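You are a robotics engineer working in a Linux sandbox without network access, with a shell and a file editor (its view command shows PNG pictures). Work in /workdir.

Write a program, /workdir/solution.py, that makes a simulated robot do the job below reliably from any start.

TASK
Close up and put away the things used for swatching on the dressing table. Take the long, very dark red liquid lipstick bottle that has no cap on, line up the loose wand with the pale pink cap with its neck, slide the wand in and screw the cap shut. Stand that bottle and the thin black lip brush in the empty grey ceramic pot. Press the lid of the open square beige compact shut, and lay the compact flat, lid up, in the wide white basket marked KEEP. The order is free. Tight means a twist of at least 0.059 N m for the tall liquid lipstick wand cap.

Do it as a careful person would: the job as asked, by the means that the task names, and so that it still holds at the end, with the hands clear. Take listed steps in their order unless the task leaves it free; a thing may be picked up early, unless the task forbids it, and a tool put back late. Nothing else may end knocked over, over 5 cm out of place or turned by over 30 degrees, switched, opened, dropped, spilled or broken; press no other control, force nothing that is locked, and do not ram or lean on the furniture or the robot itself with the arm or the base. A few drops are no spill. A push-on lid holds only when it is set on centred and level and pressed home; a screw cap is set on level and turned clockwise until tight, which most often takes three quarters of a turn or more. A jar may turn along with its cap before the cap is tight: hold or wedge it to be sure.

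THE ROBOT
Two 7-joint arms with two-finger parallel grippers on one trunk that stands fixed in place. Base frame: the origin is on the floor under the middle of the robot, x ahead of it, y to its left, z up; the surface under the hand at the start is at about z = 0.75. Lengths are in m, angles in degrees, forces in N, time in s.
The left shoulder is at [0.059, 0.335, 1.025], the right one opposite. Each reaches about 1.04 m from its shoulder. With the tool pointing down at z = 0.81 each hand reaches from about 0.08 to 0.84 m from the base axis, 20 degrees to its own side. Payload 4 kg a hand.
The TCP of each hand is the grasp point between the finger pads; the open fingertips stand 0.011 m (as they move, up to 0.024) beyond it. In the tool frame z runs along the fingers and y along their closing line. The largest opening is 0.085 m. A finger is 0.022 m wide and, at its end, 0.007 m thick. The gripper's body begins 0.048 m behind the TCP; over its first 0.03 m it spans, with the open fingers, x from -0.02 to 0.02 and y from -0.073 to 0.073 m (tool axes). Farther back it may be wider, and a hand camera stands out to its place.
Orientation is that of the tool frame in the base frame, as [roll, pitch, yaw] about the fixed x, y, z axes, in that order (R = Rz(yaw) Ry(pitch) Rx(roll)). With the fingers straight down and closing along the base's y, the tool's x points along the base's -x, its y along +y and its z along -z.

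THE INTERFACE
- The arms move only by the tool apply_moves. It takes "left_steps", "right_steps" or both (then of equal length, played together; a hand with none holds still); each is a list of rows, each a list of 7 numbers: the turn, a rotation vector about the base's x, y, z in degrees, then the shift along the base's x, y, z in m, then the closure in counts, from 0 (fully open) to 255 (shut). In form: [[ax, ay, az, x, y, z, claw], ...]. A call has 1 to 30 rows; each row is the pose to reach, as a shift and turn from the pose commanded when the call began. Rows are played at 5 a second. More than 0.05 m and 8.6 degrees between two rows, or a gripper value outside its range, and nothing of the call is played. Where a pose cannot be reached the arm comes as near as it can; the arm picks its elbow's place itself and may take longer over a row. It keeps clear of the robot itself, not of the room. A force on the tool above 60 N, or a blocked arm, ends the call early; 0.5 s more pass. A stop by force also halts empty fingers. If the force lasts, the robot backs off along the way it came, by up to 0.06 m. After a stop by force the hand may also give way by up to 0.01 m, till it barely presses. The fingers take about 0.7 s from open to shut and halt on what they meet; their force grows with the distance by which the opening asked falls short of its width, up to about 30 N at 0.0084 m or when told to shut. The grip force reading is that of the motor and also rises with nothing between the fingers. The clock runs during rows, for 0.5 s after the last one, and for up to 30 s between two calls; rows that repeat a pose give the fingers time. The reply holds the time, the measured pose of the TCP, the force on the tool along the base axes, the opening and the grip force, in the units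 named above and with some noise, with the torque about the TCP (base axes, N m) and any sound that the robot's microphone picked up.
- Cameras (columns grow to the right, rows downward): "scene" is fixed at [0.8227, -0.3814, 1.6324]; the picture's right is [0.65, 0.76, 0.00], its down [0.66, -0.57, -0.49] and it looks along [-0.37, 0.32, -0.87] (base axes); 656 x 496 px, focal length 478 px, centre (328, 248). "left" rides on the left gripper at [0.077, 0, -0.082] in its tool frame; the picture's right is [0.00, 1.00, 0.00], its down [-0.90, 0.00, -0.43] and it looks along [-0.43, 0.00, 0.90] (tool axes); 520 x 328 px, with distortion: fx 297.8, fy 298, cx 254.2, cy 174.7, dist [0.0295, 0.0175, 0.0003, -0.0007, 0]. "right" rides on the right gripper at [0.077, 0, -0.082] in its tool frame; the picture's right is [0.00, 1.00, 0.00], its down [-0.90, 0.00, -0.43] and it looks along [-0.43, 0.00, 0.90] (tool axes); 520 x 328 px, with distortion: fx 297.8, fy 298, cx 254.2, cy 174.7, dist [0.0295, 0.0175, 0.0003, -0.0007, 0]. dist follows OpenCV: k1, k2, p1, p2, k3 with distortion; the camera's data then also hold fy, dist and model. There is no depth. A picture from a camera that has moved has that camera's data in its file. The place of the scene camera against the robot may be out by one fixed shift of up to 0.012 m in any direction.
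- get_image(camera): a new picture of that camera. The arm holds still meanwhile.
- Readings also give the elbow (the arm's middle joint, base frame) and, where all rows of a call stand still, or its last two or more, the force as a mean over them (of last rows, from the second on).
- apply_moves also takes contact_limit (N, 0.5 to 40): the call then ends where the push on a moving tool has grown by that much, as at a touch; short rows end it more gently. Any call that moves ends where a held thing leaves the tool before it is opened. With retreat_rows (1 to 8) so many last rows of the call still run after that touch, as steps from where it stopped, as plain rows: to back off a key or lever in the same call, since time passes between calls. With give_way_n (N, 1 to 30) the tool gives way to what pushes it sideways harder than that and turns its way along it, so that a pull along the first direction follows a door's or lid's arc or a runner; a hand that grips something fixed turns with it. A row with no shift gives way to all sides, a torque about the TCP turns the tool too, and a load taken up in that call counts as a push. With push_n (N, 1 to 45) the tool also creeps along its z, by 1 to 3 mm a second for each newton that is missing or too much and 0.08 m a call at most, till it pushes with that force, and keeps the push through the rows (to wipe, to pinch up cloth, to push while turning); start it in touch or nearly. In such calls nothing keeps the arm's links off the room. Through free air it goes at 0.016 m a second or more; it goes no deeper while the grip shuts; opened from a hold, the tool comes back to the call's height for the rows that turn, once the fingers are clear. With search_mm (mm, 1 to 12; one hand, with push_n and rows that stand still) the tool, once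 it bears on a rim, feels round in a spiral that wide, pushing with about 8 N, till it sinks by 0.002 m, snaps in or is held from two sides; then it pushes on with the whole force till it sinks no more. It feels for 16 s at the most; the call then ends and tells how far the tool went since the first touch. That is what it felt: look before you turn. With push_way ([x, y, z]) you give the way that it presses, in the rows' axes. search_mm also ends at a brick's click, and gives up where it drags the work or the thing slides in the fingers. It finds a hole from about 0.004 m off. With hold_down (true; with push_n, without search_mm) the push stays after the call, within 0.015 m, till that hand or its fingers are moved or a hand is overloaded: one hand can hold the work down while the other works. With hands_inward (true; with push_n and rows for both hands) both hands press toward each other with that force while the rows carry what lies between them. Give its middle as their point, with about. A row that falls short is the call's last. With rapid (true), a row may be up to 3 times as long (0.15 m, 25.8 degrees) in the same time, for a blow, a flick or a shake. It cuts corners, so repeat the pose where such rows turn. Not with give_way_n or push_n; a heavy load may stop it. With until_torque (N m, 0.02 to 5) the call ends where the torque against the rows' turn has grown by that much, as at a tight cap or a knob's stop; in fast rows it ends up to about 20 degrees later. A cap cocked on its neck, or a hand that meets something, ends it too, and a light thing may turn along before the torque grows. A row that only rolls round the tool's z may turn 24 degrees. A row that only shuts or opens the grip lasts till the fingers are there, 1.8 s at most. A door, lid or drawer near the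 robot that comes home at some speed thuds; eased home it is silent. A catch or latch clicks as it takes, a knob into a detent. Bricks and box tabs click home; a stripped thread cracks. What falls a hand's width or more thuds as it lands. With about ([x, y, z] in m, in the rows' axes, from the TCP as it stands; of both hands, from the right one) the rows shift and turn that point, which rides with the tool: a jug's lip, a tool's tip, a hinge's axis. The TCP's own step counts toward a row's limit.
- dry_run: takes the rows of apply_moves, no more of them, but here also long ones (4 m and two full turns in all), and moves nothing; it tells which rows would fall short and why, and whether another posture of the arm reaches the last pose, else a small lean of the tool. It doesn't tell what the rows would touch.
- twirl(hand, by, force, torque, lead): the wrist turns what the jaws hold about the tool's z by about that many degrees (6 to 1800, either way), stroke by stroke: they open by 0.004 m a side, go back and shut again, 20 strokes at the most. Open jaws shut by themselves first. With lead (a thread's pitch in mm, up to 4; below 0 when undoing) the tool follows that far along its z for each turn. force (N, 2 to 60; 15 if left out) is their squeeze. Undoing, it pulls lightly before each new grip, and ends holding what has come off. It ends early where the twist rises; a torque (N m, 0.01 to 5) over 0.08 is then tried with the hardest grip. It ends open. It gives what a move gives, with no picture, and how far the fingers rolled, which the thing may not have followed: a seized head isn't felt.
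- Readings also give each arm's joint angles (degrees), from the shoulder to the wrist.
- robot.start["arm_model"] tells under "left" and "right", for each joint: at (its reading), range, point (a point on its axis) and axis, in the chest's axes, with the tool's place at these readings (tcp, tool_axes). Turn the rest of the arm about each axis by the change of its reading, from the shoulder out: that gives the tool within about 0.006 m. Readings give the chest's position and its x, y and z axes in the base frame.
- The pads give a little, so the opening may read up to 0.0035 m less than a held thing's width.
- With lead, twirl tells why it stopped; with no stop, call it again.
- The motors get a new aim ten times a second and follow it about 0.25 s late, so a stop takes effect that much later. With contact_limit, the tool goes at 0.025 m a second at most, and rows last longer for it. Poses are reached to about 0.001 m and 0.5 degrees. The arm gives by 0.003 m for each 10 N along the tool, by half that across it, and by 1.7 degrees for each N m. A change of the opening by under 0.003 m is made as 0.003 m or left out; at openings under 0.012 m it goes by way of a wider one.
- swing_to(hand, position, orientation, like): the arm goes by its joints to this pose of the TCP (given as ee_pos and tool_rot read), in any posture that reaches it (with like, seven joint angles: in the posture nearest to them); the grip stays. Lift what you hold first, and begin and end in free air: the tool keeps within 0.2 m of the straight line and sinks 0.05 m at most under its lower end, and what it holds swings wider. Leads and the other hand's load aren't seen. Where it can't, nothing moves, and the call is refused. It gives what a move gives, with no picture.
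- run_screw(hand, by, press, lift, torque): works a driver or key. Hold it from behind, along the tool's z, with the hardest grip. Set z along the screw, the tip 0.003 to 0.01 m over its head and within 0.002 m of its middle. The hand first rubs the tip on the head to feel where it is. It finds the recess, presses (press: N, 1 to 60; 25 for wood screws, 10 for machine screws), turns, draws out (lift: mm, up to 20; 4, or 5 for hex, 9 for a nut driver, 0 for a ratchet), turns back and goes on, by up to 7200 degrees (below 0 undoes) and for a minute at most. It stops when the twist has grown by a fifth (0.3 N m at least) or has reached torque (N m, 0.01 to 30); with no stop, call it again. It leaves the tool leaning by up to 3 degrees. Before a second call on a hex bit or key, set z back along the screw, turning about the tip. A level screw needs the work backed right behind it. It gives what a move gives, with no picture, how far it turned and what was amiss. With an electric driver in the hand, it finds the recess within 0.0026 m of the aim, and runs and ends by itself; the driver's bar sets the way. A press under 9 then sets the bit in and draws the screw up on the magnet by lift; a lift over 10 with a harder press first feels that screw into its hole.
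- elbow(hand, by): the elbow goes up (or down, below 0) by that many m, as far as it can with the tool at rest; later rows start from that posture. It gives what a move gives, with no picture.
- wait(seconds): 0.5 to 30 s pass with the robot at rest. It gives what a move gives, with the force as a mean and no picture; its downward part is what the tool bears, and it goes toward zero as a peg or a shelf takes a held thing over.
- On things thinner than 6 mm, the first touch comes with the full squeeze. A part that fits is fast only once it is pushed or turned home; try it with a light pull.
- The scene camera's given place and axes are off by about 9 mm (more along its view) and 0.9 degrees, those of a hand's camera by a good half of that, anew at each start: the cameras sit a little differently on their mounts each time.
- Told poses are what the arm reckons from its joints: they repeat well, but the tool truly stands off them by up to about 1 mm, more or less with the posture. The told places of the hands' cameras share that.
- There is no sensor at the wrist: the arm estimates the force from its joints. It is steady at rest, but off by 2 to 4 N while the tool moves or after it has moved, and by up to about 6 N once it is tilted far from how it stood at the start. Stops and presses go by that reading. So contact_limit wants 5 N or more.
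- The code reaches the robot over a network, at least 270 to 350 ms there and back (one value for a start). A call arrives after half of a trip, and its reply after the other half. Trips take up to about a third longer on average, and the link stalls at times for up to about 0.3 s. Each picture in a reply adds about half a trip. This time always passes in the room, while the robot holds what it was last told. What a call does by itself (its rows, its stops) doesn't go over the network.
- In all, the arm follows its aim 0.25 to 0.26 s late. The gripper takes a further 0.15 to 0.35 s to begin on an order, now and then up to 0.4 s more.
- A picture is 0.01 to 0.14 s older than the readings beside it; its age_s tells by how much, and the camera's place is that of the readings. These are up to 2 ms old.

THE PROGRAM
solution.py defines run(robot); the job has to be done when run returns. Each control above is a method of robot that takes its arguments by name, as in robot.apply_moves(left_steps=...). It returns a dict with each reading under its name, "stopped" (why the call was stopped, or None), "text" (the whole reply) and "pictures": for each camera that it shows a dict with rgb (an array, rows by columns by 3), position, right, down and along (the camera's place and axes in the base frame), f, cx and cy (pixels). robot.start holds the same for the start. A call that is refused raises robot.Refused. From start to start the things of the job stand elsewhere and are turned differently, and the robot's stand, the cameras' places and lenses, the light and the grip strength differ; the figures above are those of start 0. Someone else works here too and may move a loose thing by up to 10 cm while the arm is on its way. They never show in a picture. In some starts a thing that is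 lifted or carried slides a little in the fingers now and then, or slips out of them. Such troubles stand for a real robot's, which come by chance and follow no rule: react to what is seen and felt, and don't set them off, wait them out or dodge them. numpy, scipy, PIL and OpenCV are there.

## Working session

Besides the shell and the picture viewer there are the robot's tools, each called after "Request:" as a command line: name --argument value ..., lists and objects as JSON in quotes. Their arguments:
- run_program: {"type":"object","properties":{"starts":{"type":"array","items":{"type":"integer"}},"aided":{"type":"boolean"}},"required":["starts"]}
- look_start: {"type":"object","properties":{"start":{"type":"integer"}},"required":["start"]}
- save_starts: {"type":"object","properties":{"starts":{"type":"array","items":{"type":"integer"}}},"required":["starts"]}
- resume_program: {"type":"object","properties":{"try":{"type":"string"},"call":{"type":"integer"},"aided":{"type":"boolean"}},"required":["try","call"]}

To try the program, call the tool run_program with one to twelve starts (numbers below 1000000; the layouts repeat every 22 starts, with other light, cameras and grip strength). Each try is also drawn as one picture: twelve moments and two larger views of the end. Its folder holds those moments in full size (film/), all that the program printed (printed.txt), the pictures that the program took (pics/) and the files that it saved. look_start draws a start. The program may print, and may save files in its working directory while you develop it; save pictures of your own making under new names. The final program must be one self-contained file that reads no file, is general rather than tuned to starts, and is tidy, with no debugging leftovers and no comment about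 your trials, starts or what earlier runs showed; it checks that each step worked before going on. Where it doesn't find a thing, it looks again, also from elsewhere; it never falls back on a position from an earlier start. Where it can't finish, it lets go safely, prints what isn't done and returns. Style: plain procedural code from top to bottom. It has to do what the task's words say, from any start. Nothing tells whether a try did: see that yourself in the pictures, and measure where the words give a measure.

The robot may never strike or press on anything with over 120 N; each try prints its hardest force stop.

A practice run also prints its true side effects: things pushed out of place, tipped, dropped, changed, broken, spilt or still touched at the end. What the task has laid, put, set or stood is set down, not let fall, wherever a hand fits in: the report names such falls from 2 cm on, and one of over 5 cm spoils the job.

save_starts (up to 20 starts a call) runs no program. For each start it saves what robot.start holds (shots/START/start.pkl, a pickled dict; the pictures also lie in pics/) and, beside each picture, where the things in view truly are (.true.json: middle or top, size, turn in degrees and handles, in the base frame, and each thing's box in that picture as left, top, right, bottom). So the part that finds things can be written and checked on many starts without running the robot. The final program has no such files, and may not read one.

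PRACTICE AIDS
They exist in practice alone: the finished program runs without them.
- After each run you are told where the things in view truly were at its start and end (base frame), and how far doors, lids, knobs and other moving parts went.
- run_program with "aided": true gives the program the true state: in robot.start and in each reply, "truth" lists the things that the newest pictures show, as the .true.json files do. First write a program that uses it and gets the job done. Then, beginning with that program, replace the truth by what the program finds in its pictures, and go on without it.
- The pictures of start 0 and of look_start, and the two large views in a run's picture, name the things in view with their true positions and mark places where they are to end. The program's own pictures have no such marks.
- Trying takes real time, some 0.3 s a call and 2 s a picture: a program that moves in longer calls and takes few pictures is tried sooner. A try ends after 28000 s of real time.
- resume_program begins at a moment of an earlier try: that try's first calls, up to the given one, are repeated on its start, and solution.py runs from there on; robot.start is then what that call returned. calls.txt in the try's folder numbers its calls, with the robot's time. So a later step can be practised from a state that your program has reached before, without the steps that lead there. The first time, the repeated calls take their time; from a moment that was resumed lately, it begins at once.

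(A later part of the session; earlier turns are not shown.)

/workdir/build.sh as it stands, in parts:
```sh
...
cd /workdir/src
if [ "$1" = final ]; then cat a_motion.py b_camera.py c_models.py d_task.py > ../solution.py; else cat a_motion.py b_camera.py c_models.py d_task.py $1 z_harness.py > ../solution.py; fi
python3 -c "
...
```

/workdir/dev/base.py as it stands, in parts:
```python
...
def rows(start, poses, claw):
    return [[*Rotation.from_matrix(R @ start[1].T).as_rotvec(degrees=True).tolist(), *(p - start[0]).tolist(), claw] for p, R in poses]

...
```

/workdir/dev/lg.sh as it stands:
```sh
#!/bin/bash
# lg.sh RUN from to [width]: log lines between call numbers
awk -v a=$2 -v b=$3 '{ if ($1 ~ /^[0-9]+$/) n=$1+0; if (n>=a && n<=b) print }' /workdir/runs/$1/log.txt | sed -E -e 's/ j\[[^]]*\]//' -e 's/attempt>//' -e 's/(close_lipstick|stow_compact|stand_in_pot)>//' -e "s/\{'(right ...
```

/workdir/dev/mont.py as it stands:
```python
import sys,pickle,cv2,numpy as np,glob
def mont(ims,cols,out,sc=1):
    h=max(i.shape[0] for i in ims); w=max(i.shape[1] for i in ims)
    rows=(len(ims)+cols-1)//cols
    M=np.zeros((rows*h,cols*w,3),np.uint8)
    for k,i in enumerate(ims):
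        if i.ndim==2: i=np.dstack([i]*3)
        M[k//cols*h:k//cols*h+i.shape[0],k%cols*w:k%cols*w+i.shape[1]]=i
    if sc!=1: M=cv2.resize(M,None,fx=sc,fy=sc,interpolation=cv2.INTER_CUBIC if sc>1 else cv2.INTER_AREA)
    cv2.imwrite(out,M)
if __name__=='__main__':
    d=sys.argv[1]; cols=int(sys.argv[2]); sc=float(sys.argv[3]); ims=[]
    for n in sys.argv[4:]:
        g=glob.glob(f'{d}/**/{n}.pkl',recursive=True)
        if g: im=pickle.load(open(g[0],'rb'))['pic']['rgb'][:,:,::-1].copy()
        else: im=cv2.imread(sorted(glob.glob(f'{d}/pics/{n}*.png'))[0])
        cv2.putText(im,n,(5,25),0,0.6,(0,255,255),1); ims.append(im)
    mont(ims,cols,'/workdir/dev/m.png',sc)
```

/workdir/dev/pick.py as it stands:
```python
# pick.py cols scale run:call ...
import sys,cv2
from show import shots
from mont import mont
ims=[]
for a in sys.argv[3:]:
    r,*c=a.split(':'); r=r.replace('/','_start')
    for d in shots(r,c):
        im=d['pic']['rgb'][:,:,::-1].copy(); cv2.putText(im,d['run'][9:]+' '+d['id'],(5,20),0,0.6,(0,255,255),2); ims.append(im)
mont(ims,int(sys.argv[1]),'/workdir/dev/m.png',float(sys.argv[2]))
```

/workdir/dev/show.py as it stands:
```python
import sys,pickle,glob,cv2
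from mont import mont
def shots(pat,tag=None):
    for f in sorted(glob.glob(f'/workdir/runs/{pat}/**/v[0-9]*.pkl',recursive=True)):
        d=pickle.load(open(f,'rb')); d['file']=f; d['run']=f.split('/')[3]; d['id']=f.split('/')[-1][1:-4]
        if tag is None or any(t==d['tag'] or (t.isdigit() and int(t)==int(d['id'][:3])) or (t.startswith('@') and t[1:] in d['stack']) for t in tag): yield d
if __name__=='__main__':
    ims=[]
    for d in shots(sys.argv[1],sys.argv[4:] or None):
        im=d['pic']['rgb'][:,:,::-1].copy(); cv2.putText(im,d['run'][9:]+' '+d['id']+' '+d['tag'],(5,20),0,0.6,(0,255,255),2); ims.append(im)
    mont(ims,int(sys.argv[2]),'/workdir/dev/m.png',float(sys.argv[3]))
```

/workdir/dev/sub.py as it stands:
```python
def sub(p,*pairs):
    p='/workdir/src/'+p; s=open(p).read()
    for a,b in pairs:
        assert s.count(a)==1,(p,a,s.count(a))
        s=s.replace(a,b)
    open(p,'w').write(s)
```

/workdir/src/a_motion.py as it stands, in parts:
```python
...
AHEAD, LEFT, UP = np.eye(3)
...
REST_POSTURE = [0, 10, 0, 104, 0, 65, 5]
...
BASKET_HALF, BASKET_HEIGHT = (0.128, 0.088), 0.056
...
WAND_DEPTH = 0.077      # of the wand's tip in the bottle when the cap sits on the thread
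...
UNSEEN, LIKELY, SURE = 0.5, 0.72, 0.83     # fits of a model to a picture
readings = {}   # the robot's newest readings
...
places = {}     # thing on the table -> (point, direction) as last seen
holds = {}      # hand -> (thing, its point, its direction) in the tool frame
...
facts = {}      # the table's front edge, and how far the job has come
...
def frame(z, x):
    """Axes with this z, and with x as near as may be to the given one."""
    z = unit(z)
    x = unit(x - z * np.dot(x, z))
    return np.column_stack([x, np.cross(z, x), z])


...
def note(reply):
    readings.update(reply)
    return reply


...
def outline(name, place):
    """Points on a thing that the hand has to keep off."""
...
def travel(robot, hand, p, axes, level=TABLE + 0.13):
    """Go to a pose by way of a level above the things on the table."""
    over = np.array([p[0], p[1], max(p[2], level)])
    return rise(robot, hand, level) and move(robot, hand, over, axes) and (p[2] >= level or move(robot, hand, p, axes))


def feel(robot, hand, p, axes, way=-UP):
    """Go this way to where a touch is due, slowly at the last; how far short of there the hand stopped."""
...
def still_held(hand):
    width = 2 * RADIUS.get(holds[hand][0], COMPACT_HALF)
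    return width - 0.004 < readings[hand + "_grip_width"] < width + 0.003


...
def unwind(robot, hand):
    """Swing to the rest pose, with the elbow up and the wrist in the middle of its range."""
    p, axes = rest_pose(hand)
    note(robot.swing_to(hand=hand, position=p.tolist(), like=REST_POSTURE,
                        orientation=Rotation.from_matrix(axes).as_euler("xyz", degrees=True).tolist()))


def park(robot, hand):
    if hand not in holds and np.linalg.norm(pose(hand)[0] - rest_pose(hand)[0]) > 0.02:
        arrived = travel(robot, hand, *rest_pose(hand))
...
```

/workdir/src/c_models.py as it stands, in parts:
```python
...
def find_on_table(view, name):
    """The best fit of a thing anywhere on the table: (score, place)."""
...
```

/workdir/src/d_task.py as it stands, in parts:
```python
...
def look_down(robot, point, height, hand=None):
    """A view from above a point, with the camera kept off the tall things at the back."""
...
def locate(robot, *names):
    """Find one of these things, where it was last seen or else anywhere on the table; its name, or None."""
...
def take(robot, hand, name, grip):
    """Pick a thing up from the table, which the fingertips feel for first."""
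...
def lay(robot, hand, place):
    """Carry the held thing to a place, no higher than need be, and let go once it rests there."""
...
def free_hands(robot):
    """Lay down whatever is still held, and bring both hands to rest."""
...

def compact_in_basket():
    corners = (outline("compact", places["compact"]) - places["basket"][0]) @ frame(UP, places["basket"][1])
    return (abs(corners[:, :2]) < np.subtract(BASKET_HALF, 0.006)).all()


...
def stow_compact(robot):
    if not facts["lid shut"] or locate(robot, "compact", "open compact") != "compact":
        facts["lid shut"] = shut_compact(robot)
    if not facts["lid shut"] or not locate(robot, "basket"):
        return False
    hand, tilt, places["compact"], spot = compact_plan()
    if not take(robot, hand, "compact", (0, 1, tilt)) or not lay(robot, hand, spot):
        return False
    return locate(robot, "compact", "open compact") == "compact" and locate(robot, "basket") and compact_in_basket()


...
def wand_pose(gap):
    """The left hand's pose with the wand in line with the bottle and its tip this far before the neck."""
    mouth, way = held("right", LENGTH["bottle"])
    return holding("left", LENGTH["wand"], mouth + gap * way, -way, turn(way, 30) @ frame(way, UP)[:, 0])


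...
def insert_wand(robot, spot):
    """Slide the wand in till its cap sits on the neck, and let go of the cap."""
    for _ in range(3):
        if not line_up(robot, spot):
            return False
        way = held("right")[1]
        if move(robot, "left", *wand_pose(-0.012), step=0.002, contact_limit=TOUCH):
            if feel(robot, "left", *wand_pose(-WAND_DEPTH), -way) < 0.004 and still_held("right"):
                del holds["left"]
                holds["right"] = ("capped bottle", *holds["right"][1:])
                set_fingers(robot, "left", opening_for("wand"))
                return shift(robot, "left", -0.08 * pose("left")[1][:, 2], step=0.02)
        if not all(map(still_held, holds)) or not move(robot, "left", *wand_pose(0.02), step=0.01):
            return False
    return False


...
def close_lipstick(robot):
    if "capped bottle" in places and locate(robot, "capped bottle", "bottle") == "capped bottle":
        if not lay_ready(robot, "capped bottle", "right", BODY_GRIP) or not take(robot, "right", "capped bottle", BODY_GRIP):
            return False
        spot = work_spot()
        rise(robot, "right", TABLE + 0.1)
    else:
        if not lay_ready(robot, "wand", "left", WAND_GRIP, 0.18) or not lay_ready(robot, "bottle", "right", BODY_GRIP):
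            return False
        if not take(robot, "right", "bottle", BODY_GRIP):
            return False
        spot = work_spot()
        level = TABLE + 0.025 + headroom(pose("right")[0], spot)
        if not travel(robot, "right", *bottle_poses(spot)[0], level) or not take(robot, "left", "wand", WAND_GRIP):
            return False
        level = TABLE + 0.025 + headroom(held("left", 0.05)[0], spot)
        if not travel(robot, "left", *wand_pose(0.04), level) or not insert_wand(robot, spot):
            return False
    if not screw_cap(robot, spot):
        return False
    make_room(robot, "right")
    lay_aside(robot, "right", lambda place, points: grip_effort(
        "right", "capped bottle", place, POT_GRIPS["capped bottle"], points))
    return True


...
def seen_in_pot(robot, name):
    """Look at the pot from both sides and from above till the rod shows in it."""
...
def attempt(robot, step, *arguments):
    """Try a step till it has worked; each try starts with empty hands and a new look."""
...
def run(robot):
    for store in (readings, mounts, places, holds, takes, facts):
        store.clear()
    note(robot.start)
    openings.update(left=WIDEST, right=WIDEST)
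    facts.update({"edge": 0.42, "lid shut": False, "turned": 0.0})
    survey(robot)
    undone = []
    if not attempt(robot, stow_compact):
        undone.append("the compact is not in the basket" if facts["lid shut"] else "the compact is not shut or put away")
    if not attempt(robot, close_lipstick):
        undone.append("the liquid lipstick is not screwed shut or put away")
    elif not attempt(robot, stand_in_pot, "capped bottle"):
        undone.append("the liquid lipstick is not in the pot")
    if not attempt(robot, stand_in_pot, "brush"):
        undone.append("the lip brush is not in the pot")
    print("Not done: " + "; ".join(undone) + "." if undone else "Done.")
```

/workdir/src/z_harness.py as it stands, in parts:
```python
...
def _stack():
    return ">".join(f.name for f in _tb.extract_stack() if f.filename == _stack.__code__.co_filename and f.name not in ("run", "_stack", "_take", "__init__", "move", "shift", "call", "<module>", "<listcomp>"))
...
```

```bash
cd /workdir/dev && python3 - <<'E'
from sub import sub
sub('a_motion.py',
('''    note(robot.swing_to(hand=hand, position=p.tolist(), like=REST_POSTURE,
                        orientation=Rotation.from_matrix(axes).as_euler("xyz", degrees=True).tolist()))
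''','''    try:
        note(robot.swing_to(hand=hand, position=p.tolist(), like=REST_POSTURE,
                            orientation=Rotation.from_matrix(axes).as_euler("xyz", degrees=True).tolist()))
    except robot.Refused:
        travel(robot, hand, p, axes)
'''))
sub('d_task.py',
('''def compact_in_basket():
    corners = (outline("compact", places["compact"]) - places["basket"][0]) @ frame(UP, places["basket"][1])
    return (abs(corners[:, :2]) < np.subtract(BASKET_HALF, 0.006)).all()
''','''def seen_in_basket(robot):
    """Whether the compact lies shut on the basket's floor."""
    view = look_down(robot, places["basket"][0], 0.42)
    (score, compact), (basket_score, basket) = (find_on_table(view, name) for name in ("compact", "basket"))
    if score < SURE or basket_score < LIKELY:
        return False
    corners = (outline("compact", compact) - basket[0]) @ frame(UP, basket[1])
    return (abs(corners[:, :2]) < np.subtract(BASKET_HALF, 0.006)).all()
'''),
('''    if not take(robot, hand, "compact", (0, 1, tilt)) or not lay(robot, hand, spot):
        return False
    return locate(robot, "compact", "open compact") == "compact" and locate(robot, "basket") and compact_in_basket()
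''','''    return take(robot, hand, "compact", (0, 1, tilt)) and lay(robot, hand, spot) and seen_in_basket(robot)
'''),
('''            if feel(robot, "left", *wand_pose(-WAND_DEPTH), -way) < 0.004 and still_held("right"):
''','''            home = feel(robot, "left", *wand_pose(-WAND_DEPTH), -way) < 0.004
            if still_held("right") and (home or not still_held("left")):
'''),
('''    if "capped bottle" in places and locate(robot, "capped bottle", "bottle") == "capped bottle":
''','''    if locate(robot, "capped bottle", "bottle") == "capped bottle":
'''),
('''    undone = []
    if not attempt(robot, stow_compact):
        undone.append("the compact is not in the basket" if facts["lid shut"] else "the compact is not shut or put away")
    if not attempt(robot, close_lipstick):
        undone.append("the liquid lipstick is not screwed shut or put away")
    elif not attempt(robot, stand_in_pot, "capped bottle"):
        undone.append("the liquid lipstick is not in the pot")
    if not attempt(robot, stand_in_pot, "brush"):
        undone.append("the lip brush is not in the pot")
    print("Not done: " + "; ".join(undone) + "." if undone else "Done.")
''','''    compact = attempt(robot, stow_compact)
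    cap = attempt(robot, close_lipstick)
    bottle = cap and attempt(robot, stand_in_pot, "capped bottle")
    brush = attempt(robot, stand_in_pot, "brush")

    # What was put away first has to be there still.
    if bottle and not ("pot" in places and seen_in_pot(robot, "capped bottle")):
        bottle = attempt(robot, stand_in_pot, "capped bottle")
    if compact and not seen_in_basket(robot):
        compact = attempt(robot, stow_compact)
    free_hands(robot)

    jobs = {"shut the compact": facts["lid shut"], "lay the compact in the basket": compact,
            "screw the lipstick shut": cap, "stand the lipstick in the pot": bottle, "stand the brush in the pot": brush}
    undone = [job for job, done in jobs.items() if not done]
    print("Not done: " + "; ".join(undone) + "." if undone else "Done.")
'''))
E
cd .. && cat build.sh && cat > src/e_inject.py <<'E'


# ======== fault injection (dev only): open the fingers at chosen moments
def _plan(robot):
    T = {t["name"]: t for t in robot.start["truth"]}
    key = round(robot.start["left_ee_pos"][0] * 1e4) + round(robot.start["right_ee_pos"][1] * 1e4)
    rng = np.random.default_rng(abs(key))
    return [["stow_compact>lay>travel", 1, rng.uniform(.45, .9), None],
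            ["insert_wand>feel", 1, rng.uniform(.15, .9), rng.choice(["left", "right"])],
            [rng.choice(["carry_to_pot><genexpr>", "stand_in_pot>lower_into_pot"], p=[.6, .4]), "capped bottle", rng.uniform(.3, 1), None],
            [rng.choice(["carry_to_pot><genexpr>", "stand_in_pot>lower_into_pot"], p=[.6, .4]), "brush", rng.uniform(.3, 1), None]]
class _Faulty:
    def __init__(s, robot):
        s._r = robot; s.plan = _plan(robot); s.count = {}
    def __getattr__(s, name):
        if name != "apply_moves": return getattr(s._r, name)
        def call(**kw):
            st = _stack(); hand = "left" if "left_steps" in kw else "right"
            what = holds.get(hand, [None])[0]
            k = s.count[st, what] = s.count.get((st, what), 0) + 1
            for f in s.plan:
                if st.endswith(f[0]) and (f[1] == 1 or f[1] == what and k == (3 if "carry" in st else 1)):
                    s.plan.remove(f); rows = kw[hand + "_steps"]; h = str(f[3] or hand)
                    s._r.apply_moves(**dict(kw, **{hand + "_steps": rows[:max(1, round(len(rows) * f[2]))]}))
                    c = int(max(0, 255 * (1 - (readings[h + "_grip_width"] + .012) / .085)))
                    s._r.apply_moves(**{h + "_steps": [[0] * 6 + [c]] * 4})
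                    r = s._r.apply_moves(**{h + "_steps": [[0] * 6 + [255]]})
                    return dict(r, stopped=f"INJECTED {h} {f[2]:.2f} {holds[h][0]}          ")
            return s._r.apply_moves(**kw)
        return call
_run2 = run
def run(robot):
    _run2(_Faulty(robot))
E
cat src/a_motion.py src/b_camera.py src/c_models.py src/d_task.py src/z_harness.py src/e_inject.py > solution.py; python3 -m pyflakes solution.py 2>/dev/null | head
```

```text
#!/bin/bash
# ./build.sh -> with harness; ./build.sh final -> clean
cd /workdir/src
if [ "$1" = final ]; then cat a_motion.py b_camera.py c_models.py d_task.py > ../solution.py; else cat a_motion.py b_camera.py c_models.py d_task.py $1 z_harness.py > ../solution.py; fi
python3 -c "
import runpy; runpy.run_path('/workdir/solution.py')"
```

Request:
run_program --starts '[88,89,91,94,97,99]' --aided true

```text
start 88: the program ran to its end; ended at 879 s after 430 calls; force stops 0; side effects: lip brush on the floor; picture: runs/018_start88/film.png
truly, at the start (base frame, m): lip brush middle [0.403, -0.23, 0.753], turned -90.0 degrees; brush pot top [0.732, -0.295, 0.754], turned 94.0 degrees; tall liquid lipstick middle [0.434, 0.1, 0.758], turned -90.0 degrees; blush compact lid middle [0.584, 0.017, 0.793], turned to 80.0 degrees (shut 0.0, open 135.0); blush compact middle [0.553, 0.01, 0.754], turned -78.0 degrees; keep basket top [0.698, 0.1, 0.752], turned -90.0 degrees; tall liquid lipstick wand cap middle [0.485, 0.24, 0.758], turned -90.0 degrees; keep basket middle [0.698, 0.1, 0.778], turned -90.0 degrees; round liquid lipstick wand cap middle [0.66, 0.382, 0.758], turned -139.0 degrees; round liquid lipstick middle [0.645, 0.399, 0.758], turned -139.0 degrees; lipstick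 carton flap middle [0.659, 0.498, 0.832], turned to -0.0 degrees (shut 0.0, open 170.0); swatch tile middle [0.785, 0.293, 0.753], turned 0.0 degrees; lipstick carton flap middle [0.685, 0.5, 0.832], turned to -0.0 degrees (shut 0.0, open 170.0); lipstick carton middle [0.659, 0.498, 0.792], turned -86.0 degrees; clear-topped lipstick cap middle [0.649, 0.52, 0.803], turned -86.0 degrees; lipstick carton middle [0.685, 0.5, 0.792], turned -86.0 degrees
truly, at the end (base frame, m): tall liquid lipstick middle [0.727, -0.291, 0.8], turned -58.0 degrees; blush compact lid middle [0.675, 0.142, 0.764], turned to -0.0 degrees (shut 0.0, open 135.0); blush compact middle [0.675, 0.142, 0.757], turned -89.0 degrees; keep basket top [0.698, 0.099, 0.752], turned -90.0 degrees; lipstick carton flap middle [0.659, 0.498, 0.832], turned to -0.0 degrees (shut 0.0, open 170.0); round liquid lipstick middle [0.645, 0.399, 0.758], turned -139.0 degrees; clear-topped lipstick cap middle [0.649, 0.52, 0.803], turned -86.0 degrees; lipstick carton flap middle [0.685, 0.5, 0.832], turned to -0.0 degrees (shut 0.0, open 170.0); lipstick carton middle [0.659, 0.498, 0.792], turned -86.0 degrees; clear-topped lipstick cap middle [0.649, 0.539, 0.803], turned -86.0 degrees; clear-topped lipstick cap middle [0.646, 0.561, 0.803], turned -86.0 degrees; round liquid lipstick wand cap middle [0.66, 0.382, 0.758], turned -139.0 degrees; tall liquid lipstick wand cap middle [0.727, -0.291, 0.813], turned 161.0 degrees; clear-topped lipstick cap middle [0.67, 0.541, 0.803], turned -90.0 degrees; lipstick carton middle [0.685, 0.5, 0.792], turned -86.0 degrees; clear-topped lipstick cap middle [0.668, 0.559, 0.803], turned -91.0 degrees
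truly, parts that move: blush compact lid turns from 0 (shut) to 135 (open) degrees: 80 at the start, -0 to 80 on the way, -0 at the end; lipstick carton flap turns from 0 (shut) to 170 (open) degrees: -0 at the start, -0 to -0 on the way, -0 at the end; lipstick carton flap turns from 0 (shut) to 170 (open) degrees: -0 at the start, -0 to -0 on the way, -0 at the end; cooler door turns from 0 (shut) to 115 (open) degrees: 0 at the start, 0 to 0 on the way, 0 at the end; parcel scale tare button slides from 0 (shut) to 2 (open) mm: -0 at the start, -0 to -0 on the way, -0 at the end; right unit top drawer slides from 0 (shut) to 400 (open) mm: 0 at the start, 0 to 0 on the way, 0 at the end; lipstick carton flap turns from 0 (shut) to 170 (open) degrees: -0 at the start, -0 to -0 on the way, -0 at the end; lipstick twist barrel turns from 0 (shut) to 360 (open) degrees: -0 at the start, -0 to -0 on the way, -0 at the end
Done.

start 89: the program ran to its end; ended at 769 s after 362 calls; force stops 0; side effects: none; picture: runs/018_start89/film.png
truly, at the start (base frame, m): lip brush middle [0.353, -0.23, 0.753], turned -90.0 degrees; brush pot top [0.682, -0.093, 0.754], turned 76.0 degrees; tall liquid lipstick middle [0.384, 0.1, 0.758], turned -90.0 degrees; blush compact lid middle [0.345, -0.006, 0.793], turned to 80.0 degrees (shut 0.0, open 135.0); blush compact middle [0.362, 0.02, 0.754], turned 147.0 degrees; keep basket top [0.588, 0.097, 0.752], turned -6.0 degrees; tall liquid lipstick wand cap middle [0.435, 0.24, 0.758], turned -90.0 degrees; keep basket middle [0.588, 0.097, 0.778], turned -6.0 degrees; brush pot middle [0.682, -0.093, 0.792], turned 76.0 degrees; round liquid lipstick wand cap middle [0.61, 0.382, 0.758], turned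 -139.0 degrees; round liquid lipstick middle [0.596, 0.399, 0.758], turned -139.0 degrees; cooler door middle [0.737, -0.365, 0.88], turned to 0.0 degrees (shut 0.0, open 115.0); lipstick carton flap middle [0.609, 0.498, 0.832], turned to -0.0 degrees (shut 0.0, open 170.0); swatch tile middle [0.735, 0.293, 0.753], turned 0.0 degrees; lipstick carton flap middle [0.636, 0.5, 0.832], turned to -0.0 degrees (shut 0.0, open 170.0); lipstick carton middle [0.609, 0.498, 0.792], turned -86.0 degrees
truly, at the end (base frame, m): lip brush middle [0.67, -0.085, 0.817], turned -132.0 degrees; blush compact lid middle [0.589, 0.096, 0.764], turned to -0.0 degrees (shut 0.0, open 135.0); blush compact middle [0.589, 0.096, 0.757], turned -6.0 degrees; cooler door middle [0.737, -0.365, 0.88], turned to 0.0 degrees (shut 0.0, open 115.0); keep basket middle [0.587, 0.097, 0.778], turned -6.0 degrees
truly, parts that move: blush compact lid turns from 0 (shut) to 135 (open) degrees: 80 at the start, -0 to 80 on the way, -0 at the end; cooler door turns from 0 (shut) to 115 (open) degrees: 0 at the start, 0 to 0 on the way, 0 at the end; lipstick carton flap turns from 0 (shut) to 170 (open) degrees: -0 at the start, -0 to -0 on the way, -0 at the end; lipstick carton flap turns from 0 (shut) to 170 (open) degrees: -0 at the start, -0 to -0 on the way, -0 at the end; parcel scale tare button slides from 0 (shut) to 2 (open) mm: -0 at the start, -0 to -0 on the way, -0 at the end; right unit top drawer slides from 0 (shut) to 400 (open) mm: 0 at the start, 0 to 0 on the way, 0 at the end; right unit second drawer slides from 0 (shut) to 400 (open) mm: 0 at the start, 0 to 0 on the way, 0 at the end; make-up remover spray trigger turns from 0 (shut) to 20 (open) degrees: -0 at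 the start, -0 to -0 on the way, -0 at the end
Done.

start 91: the program ran to its end; ended at 1186 s after 567 calls; force stops 0; side effects: keep basket was pushed out of place; picture: runs/018_start91/film.png
truly, at the start (base frame, m): lip brush middle [0.403, -0.28, 0.753], turned -90.0 degrees; brush pot top [0.618, -0.145, 0.754], turned 164.0 degrees; tall liquid lipstick middle [0.434, 0.05, 0.758], turned -90.0 degrees; blush compact lid middle [0.452, -0.03, 0.793], turned to 80.0 degrees (shut 0.0, open 135.0); blush compact middle [0.441, -0.059, 0.754], turned -20.0 degrees; keep basket top [0.658, 0.045, 0.752], turned 85.0 degrees; tall liquid lipstick wand cap middle [0.485, 0.19, 0.758], turned -90.0 degrees; brush pot middle [0.618, -0.145, 0.792], turned 164.0 degrees; keep basket middle [0.658, 0.045, 0.778], turned 85.0 degrees; cooler door middle [0.787, -0.415, 0.88], turned to 0.0 degrees (shut 0.0, open 115.0); round liquid lipstick wand cap middle [0.66, 0.332, 0.758], turned -139.0 degrees; round liquid lipstick middle [0.646, 0.349, 0.758], turned -139.0 degrees; lipstick carton flap middle [0.659, 0.448, 0.832], turned to -0.0 degrees (shut 0.0, open 170.0)
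truly, at the end (base frame, m): lip brush middle [0.606, -0.143, 0.817], turned -50.0 degrees; tall liquid lipstick middle [0.563, -0.175, 0.794], turned 51.0 degrees; blush compact lid middle [0.686, 0.083, 0.762], turned to -0.0 degrees (shut 0.0, open 135.0); blush compact middle [0.686, 0.083, 0.754], turned -3.0 degrees; keep basket top [0.82, 0.09, 0.757], turned 71.0 degrees; lipstick carton flap middle [0.659, 0.448, 0.832], turned to -0.0 degrees (shut 0.0, open 170.0); lipstick bullet middle [0.65, 0.47, 0.808], slid to -0.0 (shut 0.0, open 0.016); clear-topped lipstick cap middle [0.65, 0.47, 0.803], turned -86.0 degrees; tall liquid lipstick wand cap middle [0.568, -0.171, 0.806], turned 7.0 degrees; lipstick twist barrel middle [0.65, 0.47, 0.8], turned to -0.0 degrees (shut 0.0, open 360.0); lipstick bullet middle [0.649, 0.489, 0.808], slid to -0.0 (shut 0.0, open 0.016); clear-topped lipstick cap middle [0.649, 0.489, 0.803], turned -86.0 degrees; lipstick carton flap middle [0.686, 0.45, 0.832], turned to -0.0 degrees (shut 0.0, open 170.0); lipstick twist barrel middle [0.649, 0.489, 0.8], turned to -0.0 degrees (shut 0.0, open 360.0); lipstick bullet middle [0.646, 0.511, 0.808], slid to -0.0 (shut 0.0, open 0.016); clear-topped lipstick cap middle [0.646, 0.511, 0.803], turned -86.0 degrees
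truly, parts that move: blush compact lid turns from 0 (shut) to 135 (open) degrees: 80 at the start, -0 to 80 on the way, -0 at the end; cooler door turns from 0 (shut) to 115 (open) degrees: 0 at the start, 0 to 0 on the way, 0 at the end; lipstick carton flap turns from 0 (shut) to 170 (open) degrees: -0 at the start, -0 to -0 on the way, -0 at the end; lipstick carton flap turns from 0 (shut) to 170 (open) degrees: -0 at the start, -0 to -0 on the way, -0 at the end; lipstick twist barrel turns from 0 (shut) to 360 (open) degrees: -0 at the start, -0 to -0 on the way, -0 at the end; lipstick carton flap turns from 0 (shut) to 170 (open) degrees: -0 at the start, -0 to -0 on the way, -0 at the end; lipstick twist barrel turns from 0 (shut) to 360 (open) degrees: -0 at the start, -0 to -0 on the way, -0 at the end; parcel scale tare button slides from 0 (shut) to 2 (open) mm: -0 at the start, -0 to -0 on the way, -0 at the end
Not done: lay the compact in the basket; stand the lipstick in the pot.

start 94: the program ran to its end; ended at 650 s after 298 calls; force stops 0; side effects: blush was dropped, not set down; blush compact was let fall 6 cm into its place; picture: runs/018_start94/film.png
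truly, at the start (base frame, m): lip brush middle [0.453, -0.28, 0.753], turned -90.0 degrees; brush pot top [0.737, -0.309, 0.754], turned 148.0 degrees; tall liquid lipstick middle [0.484, 0.05, 0.758], turned -90.0 degrees; blush compact lid middle [0.507, -0.126, 0.793], turned to 80.0 degrees (shut 0.0, open 135.0); blush compact middle [0.478, -0.115, 0.754], turned -111.0 degrees; keep basket top [0.663, 0.018, 0.752], turned 83.0 degrees; tall liquid lipstick wand cap middle [0.535, 0.19, 0.758], turned -90.0 degrees; brush pot middle [0.737, -0.309, 0.792], turned 148.0 degrees; keep basket middle [0.663, 0.018, 0.778], turned 83.0 degrees; cooler door middle [0.837, -0.415, 0.88], turned to 0.0 degrees (shut 0.0, open 115.0); round liquid lipstick middle [0.696, 0.349, 0.758], turned -139.0 degrees; round liquid lipstick wand cap middle [0.71, 0.332, 0.758], turned -139.0 degrees
truly, at the end (base frame, m): lip brush middle [0.726, -0.29, 0.824], turned -84.0 degrees; tall liquid lipstick middle [0.727, -0.315, 0.8], turned 67.0 degrees; blush compact lid middle [0.66, 0.02, 0.764], turned to -0.0 degrees (shut 0.0, open 135.0); blush compact middle [0.66, 0.02, 0.757], turned -96.0 degrees; keep basket top [0.663, 0.018, 0.752], turned 83.0 degrees; lipstick carton flap middle [0.709, 0.448, 0.832], turned to -0.0 degrees (shut 0.0, open 170.0); tall liquid lipstick wand cap middle [0.727, -0.315, 0.813], turned -40.0 degrees; clear-topped lipstick cap middle [0.7, 0.47, 0.803], turned -86.0 degrees; clear-topped lipstick cap middle [0.699, 0.489, 0.803], turned -86.0 degrees; clear-topped lipstick cap middle [0.696, 0.511, 0.803], turned -86.0 degrees; lipstick carton middle [0.709, 0.448, 0.792], turned -86.0 degrees; lipstick carton flap middle [0.736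, 0.45, 0.832], turned to -0.0 degrees (shut 0.0, open 170.0); round liquid lipstick middle [0.696, 0.349, 0.758], turned -139.0 degrees; give away basket middle [0.53, 0.65, 0.778], turned -90.0 degrees; clear-topped lipstick cap middle [0.72, 0.491, 0.803], turned -90.0 degrees; clear-topped lipstick middle [0.7, 0.47, 0.766], turned -86.0 degrees
truly, parts that move: blush compact lid turns from 0 (shut) to 135 (open) degrees: 80 at the start, -0 to 80 on the way, -0 at the end; cooler door turns from 0 (shut) to 115 (open) degrees: 0 at the start, 0 to 0 on the way, 0 at the end; lipstick carton flap turns from 0 (shut) to 170 (open) degrees: -0 at the start, -0 to -0 on the way, -0 at the end; lipstick twist barrel turns from 0 (shut) to 360 (open) degrees: -0 at the start, -0 to -0 on the way, -0 at the end; lipstick twist barrel turns from 0 (shut) to 360 (open) degrees: -0 at the start, -0 to -0 on the way, -0 at the end; lipstick carton flap turns from 0 (shut) to 170 (open) degrees: -0 at the start, -0 to -0 on the way, -0 at the end; parcel scale tare button slides from 0 (shut) to 2 (open) mm: -0 at the start, -0 to -0 on the way, -0 at the end; lipstick carton flap turns from 0 (shut) to 170 (open) degrees: -0 at the start, -0 to -0 on the way, -0 at the end
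Done.

start 97: the program ran to its end; ended at 1011 s after 463 calls; force stops 0; side effects: none; picture: runs/018_start97/film.png
truly, at the start (base frame, m): lip brush middle [0.353, -0.23, 0.753], turned -90.0 degrees; brush pot top [0.598, -0.114, 0.754], turned -7.0 degrees; tall liquid lipstick middle [0.384, 0.1, 0.758], turned -90.0 degrees; blush compact lid middle [0.369, -0.034, 0.793], turned to 80.0 degrees (shut 0.0, open 135.0); blush compact middle [0.341, -0.02, 0.754], turned -117.0 degrees; keep basket top [0.648, 0.1, 0.752], turned -90.0 degrees; tall liquid lipstick wand cap middle [0.435, 0.24, 0.758], turned -90.0 degrees; brush pot middle [0.598, -0.114, 0.792], turned -7.0 degrees; keep basket middle [0.648, 0.1, 0.778], turned -90.0 degrees; round liquid lipstick wand cap middle [0.61, 0.382, 0.758], turned -139.0 degrees; round liquid lipstick middle [0.595, 0.399, 0.758], turned -139.0 degrees; lipstick carton flap middle [0.609, 0.498, 0.832], turned to -0.0 degrees (shut 0.0, open 170.0); lipstick carton flap middle [0.635, 0.5, 0.832], turned to -0.0 degrees (shut 0.0, open 170.0); swatch tile middle [0.735, 0.293, 0.753], turned 0.0 degrees; lipstick carton middle [0.609, 0.498, 0.792], turned -86.0 degrees; clear-topped lipstick cap middle [0.599, 0.52, 0.803], turned -86.0 degrees
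truly, at the end (base frame, m): lip brush middle [0.609, -0.104, 0.817], turned 89.0 degrees; tall liquid lipstick middle [0.528, -0.163, 0.759], turned 158.0 degrees; blush compact lid middle [0.648, 0.096, 0.755], turned to -0.0 degrees (shut 0.0, open 135.0); blush compact middle [0.648, 0.096, 0.763], turned -90.0 degrees; keep basket top [0.648, 0.1, 0.752], turned -90.0 degrees; round liquid lipstick middle [0.595, 0.399, 0.758], turned -139.0 degrees; lipstick carton middle [0.609, 0.498, 0.792], turned -86.0 degrees; round liquid lipstick wand cap middle [0.61, 0.382, 0.758], turned -139.0 degrees; lip stain basket middle [0.615, 0.6, 0.778], turned -86.0 degrees; tall liquid lipstick wand cap middle [0.533, -0.151, 0.759], turned -22.0 degrees; brush pot middle [0.599, -0.113, 0.792], turned -8.0 degrees; give away basket middle [0.43, 0.7, 0.778], turned -90.0 degrees; swatch tile middle [0.735, 0.293, 0.753], turned 0.0 degrees; keep basket middle [0.648, 0.1, 0.778], turned -90.0 degrees
truly, parts that move: blush compact lid turns from 0 (shut) to 135 (open) degrees: 80 at the start, -0 to 80 on the way, -0 at the end; lipstick carton flap turns from 0 (shut) to 170 (open) degrees: -0 at the start, -0 to -0 on the way, -0 at the end; lipstick carton flap turns from 0 (shut) to 170 (open) degrees: -0 at the start, -0 to -0 on the way, -0 at the end; lipstick twist barrel turns from 0 (shut) to 360 (open) degrees: -0 at the start, -0 to -0 on the way, -0 at the end; cooler door turns from 0 (shut) to 115 (open) degrees: 0 at the start, 0 to 0 on the way, 0 at the end; parcel scale tare button slides from 0 (shut) to 2 (open) mm: -0 at the start, -0 to -0 on the way, -0 at the end; lipstick twist barrel turns from 0 (shut) to 360 (open) degrees: -0 at the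 start, -0 to -0 on the way, -0 at the end; lipstick bullet slides from 0 (shut) to 16 (open) mm: -0 at the start, -0 to -0 on the way, -0 at the end
Not done: stand the lipstick in the pot.

start 99: the program ran to its end; ended at 865 s after 414 calls; force stops 0; side effects: scale was pushed out of place; keep basket was pushed out of place; picture: runs/018_start99/film.png
truly, at the start (base frame, m): lip brush middle [0.353, -0.23, 0.753], turned -90.0 degrees; brush pot top [0.57, -0.304, 0.754], turned -48.0 degrees; tall liquid lipstick middle [0.384, 0.1, 0.758], turned -90.0 degrees; blush compact lid middle [0.311, 0.022, 0.793], turned to 80.0 degrees (shut 0.0, open 135.0); blush compact middle [0.342, 0.02, 0.754], turned 87.0 degrees; keep basket top [0.64, 0.05, 0.752], turned -89.0 degrees; brush pot middle [0.57, -0.304, 0.792], turned -48.0 degrees; tall liquid lipstick wand cap middle [0.435, 0.24, 0.758], turned -90.0 degrees; cooler door middle [0.737, -0.365, 0.88], turned to 0.0 degrees (shut 0.0, open 115.0); round liquid lipstick wand cap middle [0.61, 0.382, 0.758], turned -139.0 degrees; round liquid lipstick middle [0.596, 0.399, 0.758], turned -139.0 degrees; keep basket middle [0.64, 0.05, 0.778], turned -89.0 degrees; lipstick carton flap middle [0.609, 0.498, 0.832], turned to -0.0 degrees (shut 0.0, open 170.0); swatch tile middle [0.735, 0.293, 0.753], turned 0.0 degrees; lipstick carton flap middle [0.636, 0.5, 0.832], turned to -0.0 degrees (shut 0.0, open 170.0); lipstick carton middle [0.609, 0.498, 0.792], turned -86.0 degrees
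truly, at the end (base frame, m): lip brush middle [0.56, -0.316, 0.818], turned -172.0 degrees; brush pot top [0.57, -0.304, 0.754], turned -48.0 degrees; tall liquid lipstick middle [0.572, -0.307, 0.8], turned 59.0 degrees; blush compact lid middle [0.748, -0.054, 0.764], turned to -0.0 degrees (shut 0.0, open 135.0); blush compact middle [0.748, -0.054, 0.757], turned -12.0 degrees; keep basket top [0.737, -0.013, 0.752], turned -102.0 degrees; tall liquid lipstick wand cap middle [0.572, -0.307, 0.813], turned -6.0 degrees; brush pot middle [0.57, -0.304, 0.792], turned -48.0 degrees; cooler door middle [0.737, -0.365, 0.88], turned to 0.0 degrees (shut 0.0, open 115.0)
truly, parts that move: blush compact lid turns from 0 (shut) to 135 (open) degrees: 80 at the start, -0 to 80 on the way, -0 at the end; cooler door turns from 0 (shut) to 115 (open) degrees: 0 at the start, 0 to 0 on the way, 0 at the end; lipstick carton flap turns from 0 (shut) to 170 (open) degrees: -0 at the start, -0 to -0 on the way, -0 at the end; lipstick carton flap turns from 0 (shut) to 170 (open) degrees: -0 at the start, -0 to -0 on the way, -0 at the end; parcel scale tare button slides from 0 (shut) to 2 (open) mm: -0 at the start, -0 to -0 on the way, -0 at the end; lipstick twist barrel turns from 0 (shut) to 360 (open) degrees: -0 at the start, -0 to -0 on the way, -0 at the end; lipstick bullet slides from 0 (shut) to 16 (open) mm: -0 at the start, -0 to -0 on the way, -0 at the end
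Not done: lay the compact in the basket.
```

```bash
cd /workdir && ./build.sh && python3 dev/sum.py '018*'
```

```text
018_start88 t879 Done. | hw.84/2 hb.87/9 hw.91/0 hb.96/0 hcb.97/1 focb.86/2 out.15 out.03 in0.97 fob.00/4 fob.00/3 out.16 out.07 fob.98/4 out.17 out.08 out.07 fob.00/4 out.16 out.16 out.04 in0.61 in0.78 in0.97 turned 524.0 
     ! 40:STOP(INJECTED left 0.85 compac) 40:lay 40:stow_compact 119:STOP(INJECTED right 0.69 bottl) 172:STOP(INJECTED right 0.80 cappe) 172:stand_in_pot 230:conf(pot 0.89) 262:STOP(INJECTED right 0.44 brush) 263:lower_into_pot 263:stand_in_pot 269:conf(pot 0.87) 294:STOP(the held thing left the t) 297:lower_into_pot 297:stand_in_pot 302:conf(pot 0.89) 316:STOP(the held thing left the t) 316:stand_in_pot 349:STOP(the held thing left the t) 352:lower_into_pot 352:stand_in_pot 358:conf(pot 0.90) 387:STOP(the held thing left the t) 390:lower_into_pot 390:stand_in_pot ...
018_start89 t768 Done. | hw.88/3 hb.92/4 hw.95/0 hb.97/0 hcb.98/2 focb.91/3 in0.94 fob.00/2 fob.00/4 out.03 in1.00 in0.96 turned 524.0 
     ! 40:STOP(INJECTED left 0.72 compac) 40:lay 40:stow_compact 100:take 100:close_lipstick 142:STOP(INJECTED left 0.85 wand  ) 198:STOP(INJECTED right 0.84 cappe) 199:lower_into_pot 199:stand_in_pot 206:conf(capped bottle 0.50) 219:lay_ready 255:STOP(the held thing left the t) 255:stand_in_pot 274:STOP(the held thing left the t) 274:stand_in_pot 313:STOP(INJECTED right 0.50 brush) 314:lower_into_pot 314:stand_in_pot 
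018_start91 t1186 Not done: lay the compact in the basket; stand the lipstick in the pot. | hw.79/3 hb.88/2 hw.93/0 hb.99/0 hcb.99/2 focb.00/2 in0.12 in0.06 in0.08 in0.12 in0.07 in0.07 in0.10 in0.07 in0.07 in0.12 in0.07 in0.07 in0.10 in0.07 in0.06 in0.11 in0.06 in0.07 in0.12 in0.06 
     ! 40:STOP(INJECTED left 0.49 compac) 40:lay 40:stow_compact 50:near(compact 0.78) 65:stow_compact 70:conf(basket 0.63) 85:stow_compact 105:stow_compact 124:stow_compact 143:stow_compact 162:stow_compact 181:stow_compact 209:near(bottle 0.13) 209:still_there 209:take 209:close_lipstick 250:STOP(INJECTED left 0.80 wand  ) 306:STOP(INJECTED right 0.32 cappe) 307:lower_into_pot 307:stand_in_pot 314:conf(capped bottle 0.55) 328:lay_ready 335:stand_in_pot 355:lay_ready ...
018_start94 t650 Done. | hw.89/2 hb.92/2 hw.97/0 hb.97/0 hcb.80/2 focb.97/4 in0.90 fob.99/6 out.03 in1.00 in0.95 turned 514.0 
     ! 33:near(compact 0.03) 33:still_there 33:take 33:stow_compact 52:STOP(INJECTED left 0.76 compac) 52:lay 52:stow_compact 116:STOP(INJECTED right 0.80 bottl) 175:STOP(INJECTED right 0.76 cappe) 176:lower_into_pot 176:stand_in_pot 183:conf(capped bottle 0.00) 197:lay_ready 233:STOP(INJECTED right 0.71 brush) 233:stand_in_pot 
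018_start97 t1011 Not done: stand the lipstick in the pot. | hw.91/3 hb.88/3 hw.99/1 hb.95/1 hcb.99/2 focb.97/3 in0.07 in0.07 in0.06 in0.07 in0.08 in0.06 in0.07 in0.08 in0.06 in0.07 in0.07 in0.06 in0.08 in0.08 in0.06 in0.08 in0.07 in0.06 in0.07 in0.09 
     ! 42:STOP(INJECTED left 0.68 compac) 42:lay 42:stow_compact 123:STOP(INJECTED left 0.83 wand  ) 180:STOP(INJECTED right 0.30 cappe) 181:lower_into_pot 181:stand_in_pot 188:conf(capped bottle 0.61) 201:lay_ready 208:stand_in_pot 228:lay_ready 235:stand_in_pot 254:lay_ready 261:stand_in_pot 281:lay_ready 288:stand_in_pot 307:lay_ready 314:stand_in_pot 334:lay_ready 341:stand_in_pot 360:lay_ready 367:stand_in_pot 402:STOP(INJECTED right 0.32 brush) 402:stand_in_pot ...
018_start99 t865 Not done: lay the compact in the basket. | hw.90/2 hb.88/1 hw.99/1 hb.95/0 hcb.98/2 focb.00/4 in0.97 fob.99/5 fob.00/1 out.03 in1.00 in0.98 turned 524.0 
     ! 40:STOP(INJECTED left 0.60 compac) 40:lay 40:stow_compact 54:take 54:stow_compact 70:lay 70:stow_compact 71:lay 83:conf(basket 0.87) 94:STOP(the held thing left the t) 94:lay 94:stow_compact 102:conf(basket 0.89) 108:take 108:stow_compact 116:conf(basket 0.87) 125:STOP(the held thing left the t) 125:lay 125:stow_compact 150:stow_compact 153:conf(compact 0.90) 155:conf(basket 0.86) 173:stow_compact 227:STOP(INJECTED right 0.38 bottl) ...
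```

```bash
cd /workdir/dev && ./lg.sh 018_start88 217 226 200 | grep -vE 'PIC|still_there'; echo; ./lg.sh 018_start88 290 300 200 | grep -vE 'PIC|still_there'; echo; ./lg.sh 018_start88 385 392 200 | grep -vE 'PIC|still_there'; python3 pick.py 3 1 018/88:225:291:384
```

```text
217 t487 r lower_into_pot p[.7248,-.2892,.9896] F[-.5,.9,-.5] w.0168/38.0 bot((.738,-.296,.93),-58.0,5) wand((.739,-.296,.943),161.0,5)
218 t488 r lower_into_pot p[.7178,-.2852,.9572] F[-.6,2.0,.5] w.0168/38.1 bot((.731,-.292,.898),-58.0,4) wand((.732,-.292,.911),161.0,4)
219 t493 r lower_into_pot>feel p[.7172,-.2858,.8693] F[-1.0,1.4,.4] w.0168/38.1 bot((.73,-.292,.81),-58.0,5) wand((.731,-.292,.823),161.0,5)
220 t496 r lower_into_pot>feel p[.7187,-.2866,.8596] F[.1,2.3,1.1] w.0168/37.8 STOP:F9 bot((.731,-.293,.8),-58.0,5) wand((.732,-.293,.814),161.0,5)
 = feel (.,right,[.7176,-.2857,.8604],.) -> -.0008 
 = outside foot of capped bottle .0300
 = lower_into_pot (.,capped bottle,[-.866,.5,.0]) -> True 
222 t498 r release>set_fingers p[.7186,-.2865,.8595] F[.2,2.4,.0] w.0275/.0 bot((.725,-.291,.8),-58.0,2) wand((.724,-.29,.813),161.0,2)
223 t500 r stand_in_pot p[.6712,-.259,.9039] F[-.1,1.7,.5] w.0275/.0 bot((.727,-.291,.8),-58.0,0) wand((.727,-.291,.813),161.0,0)
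224 t501 r rise p[.6709,-.259,.9601] F[.0,2.0,.4] w.0275/.0 
225 t507 r seen_in_pot>look_down>travel p[.6375,-.171,1.0208] F[-.5,.7,1.0] w.0853/.1 
226 t508 r seen_in_pot>look_down>travel p[.6353,-.1663,1.0241] F[.8,.1,1.1] w.0853/.1 

290 t628 r lower_into_pot>feel p[.7295,-.2937,.9448] F[-.7,-.6,1.1] w.0067/36.9 STOP:F3 bot((.728,-.292,.801),-58.0,1) wand((.728,-.293,.814),161.0,1) brush((.751,-.308,.908),-124.0,8) pot((.733,-.296
 = feel (.,right,[.7289,-.2945,.866],.) -> .0788 
 = outside foot of brush .1623
292 t631 r lower_into_pot p[.7284,-.2947,.9943] F[-.1,2.4,.7] w.0067/36.8 bot((.727,-.291,.8),-58.0,0) wand((.727,-.291,.813),161.0,0) brush((.75,-.309,.958),-123.0,8) pot((.733,-.295,.792),94.0,0)
293 t632 r lower_into_pot p[.7289,-.2794,.9645] F[-1.0,-2.7,2.3] w.0067/37.7 brush((.756,-.303,.932),-126.0,27)
294 t634 r lower_into_pot>feel p[.7292,-.2747,.9432] F[-.9,1.9,.5] w.0/30.4 STOP:stopped in row 5 (right hand): the held thing left the tool; {'heard': 'thud, thud'} brush((.645,-.355,.753),57.0,90)
 = feel (.,right,[.7289,-.2756,.866],.) -> .0772 
 = outside foot of brush .0762
296 t636 r lower_into_pot p[.7285,-.2752,.9939] F[-.7,2.2,.3] w.0/30.2 brush((.627,-.384,.753),-121.0,90)
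297 t638 r lower_into_pot p[.6519,-.2894,.9938] F[.2,1.3,-.4] w.0/30.3 
 = lower_into_pot (.,brush,[-.866,.5,.0]) -> False 
 = stand_in_pot (.,brush) -> False 
298 t639 r free_hands>release>set_fingers p[.6521,-.2893,.9936] F[.4,1.3,-.3] w.0181/.1 
299 t645 r free_hands>park>travel p[.4482,-.3688,.9995] F[1.8,1.5,.0] w.0181/.0 
300 t646 r free_hands>park>travel p[.4197,-.3799,1.0009] F[1.7,.7,-1.0] w.0181/.0 

385 t806 r lower_into_pot p[.7337,-.2823,.9964] F[.3,1.4,.8] w.0067/37.2 brush((.76,-.3,.96),-174.0,17)
386 t807 r lower_into_pot p[.7303,-.2799,.9668] F[-1.1,-1.4,2.8] w.0067/37.4 brush((.758,-.303,.933),-171.0,26)
387 t809 r lower_into_pot>feel p[.7301,-.2747,.9429] F[-.3,2.2,.0] w.0/30.9 STOP:stopped in row 5 (right hand): the held thing left the tool; {'heard': 'thud'} brush((.686,-.456,.755),15.0,91)
 = feel (.,right,[.7303,-.276,.8672],.) -> .0757 
 = outside foot of brush .0487
389 t811 r lower_into_pot p[.7308,-.2762,.9948] F[.1,2.5,.7] w.0/30.5 brush((.599,-.575,.327),81.0,60)
390 t812 r lower_into_pot p[.6525,-.289,.9954] F[.0,1.6,.4] w.0/31.0 {'heard': 'thud'} brush((.571,-.576,.003),-152.0,90)
 = lower_into_pot (.,brush,[-.866,.5,.0]) -> False 
 = stand_in_pot (.,brush) -> False 
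391 t814 r free_hands>release>set_fingers p[.6528,-.289,.9951] F[-.2,2.1,.0] w.0181/.1 
392 t820 r free_hands>park>travel p[.4482,-.3691,.9997] F[.0,1.2,1.0] w.0181/.1 
```

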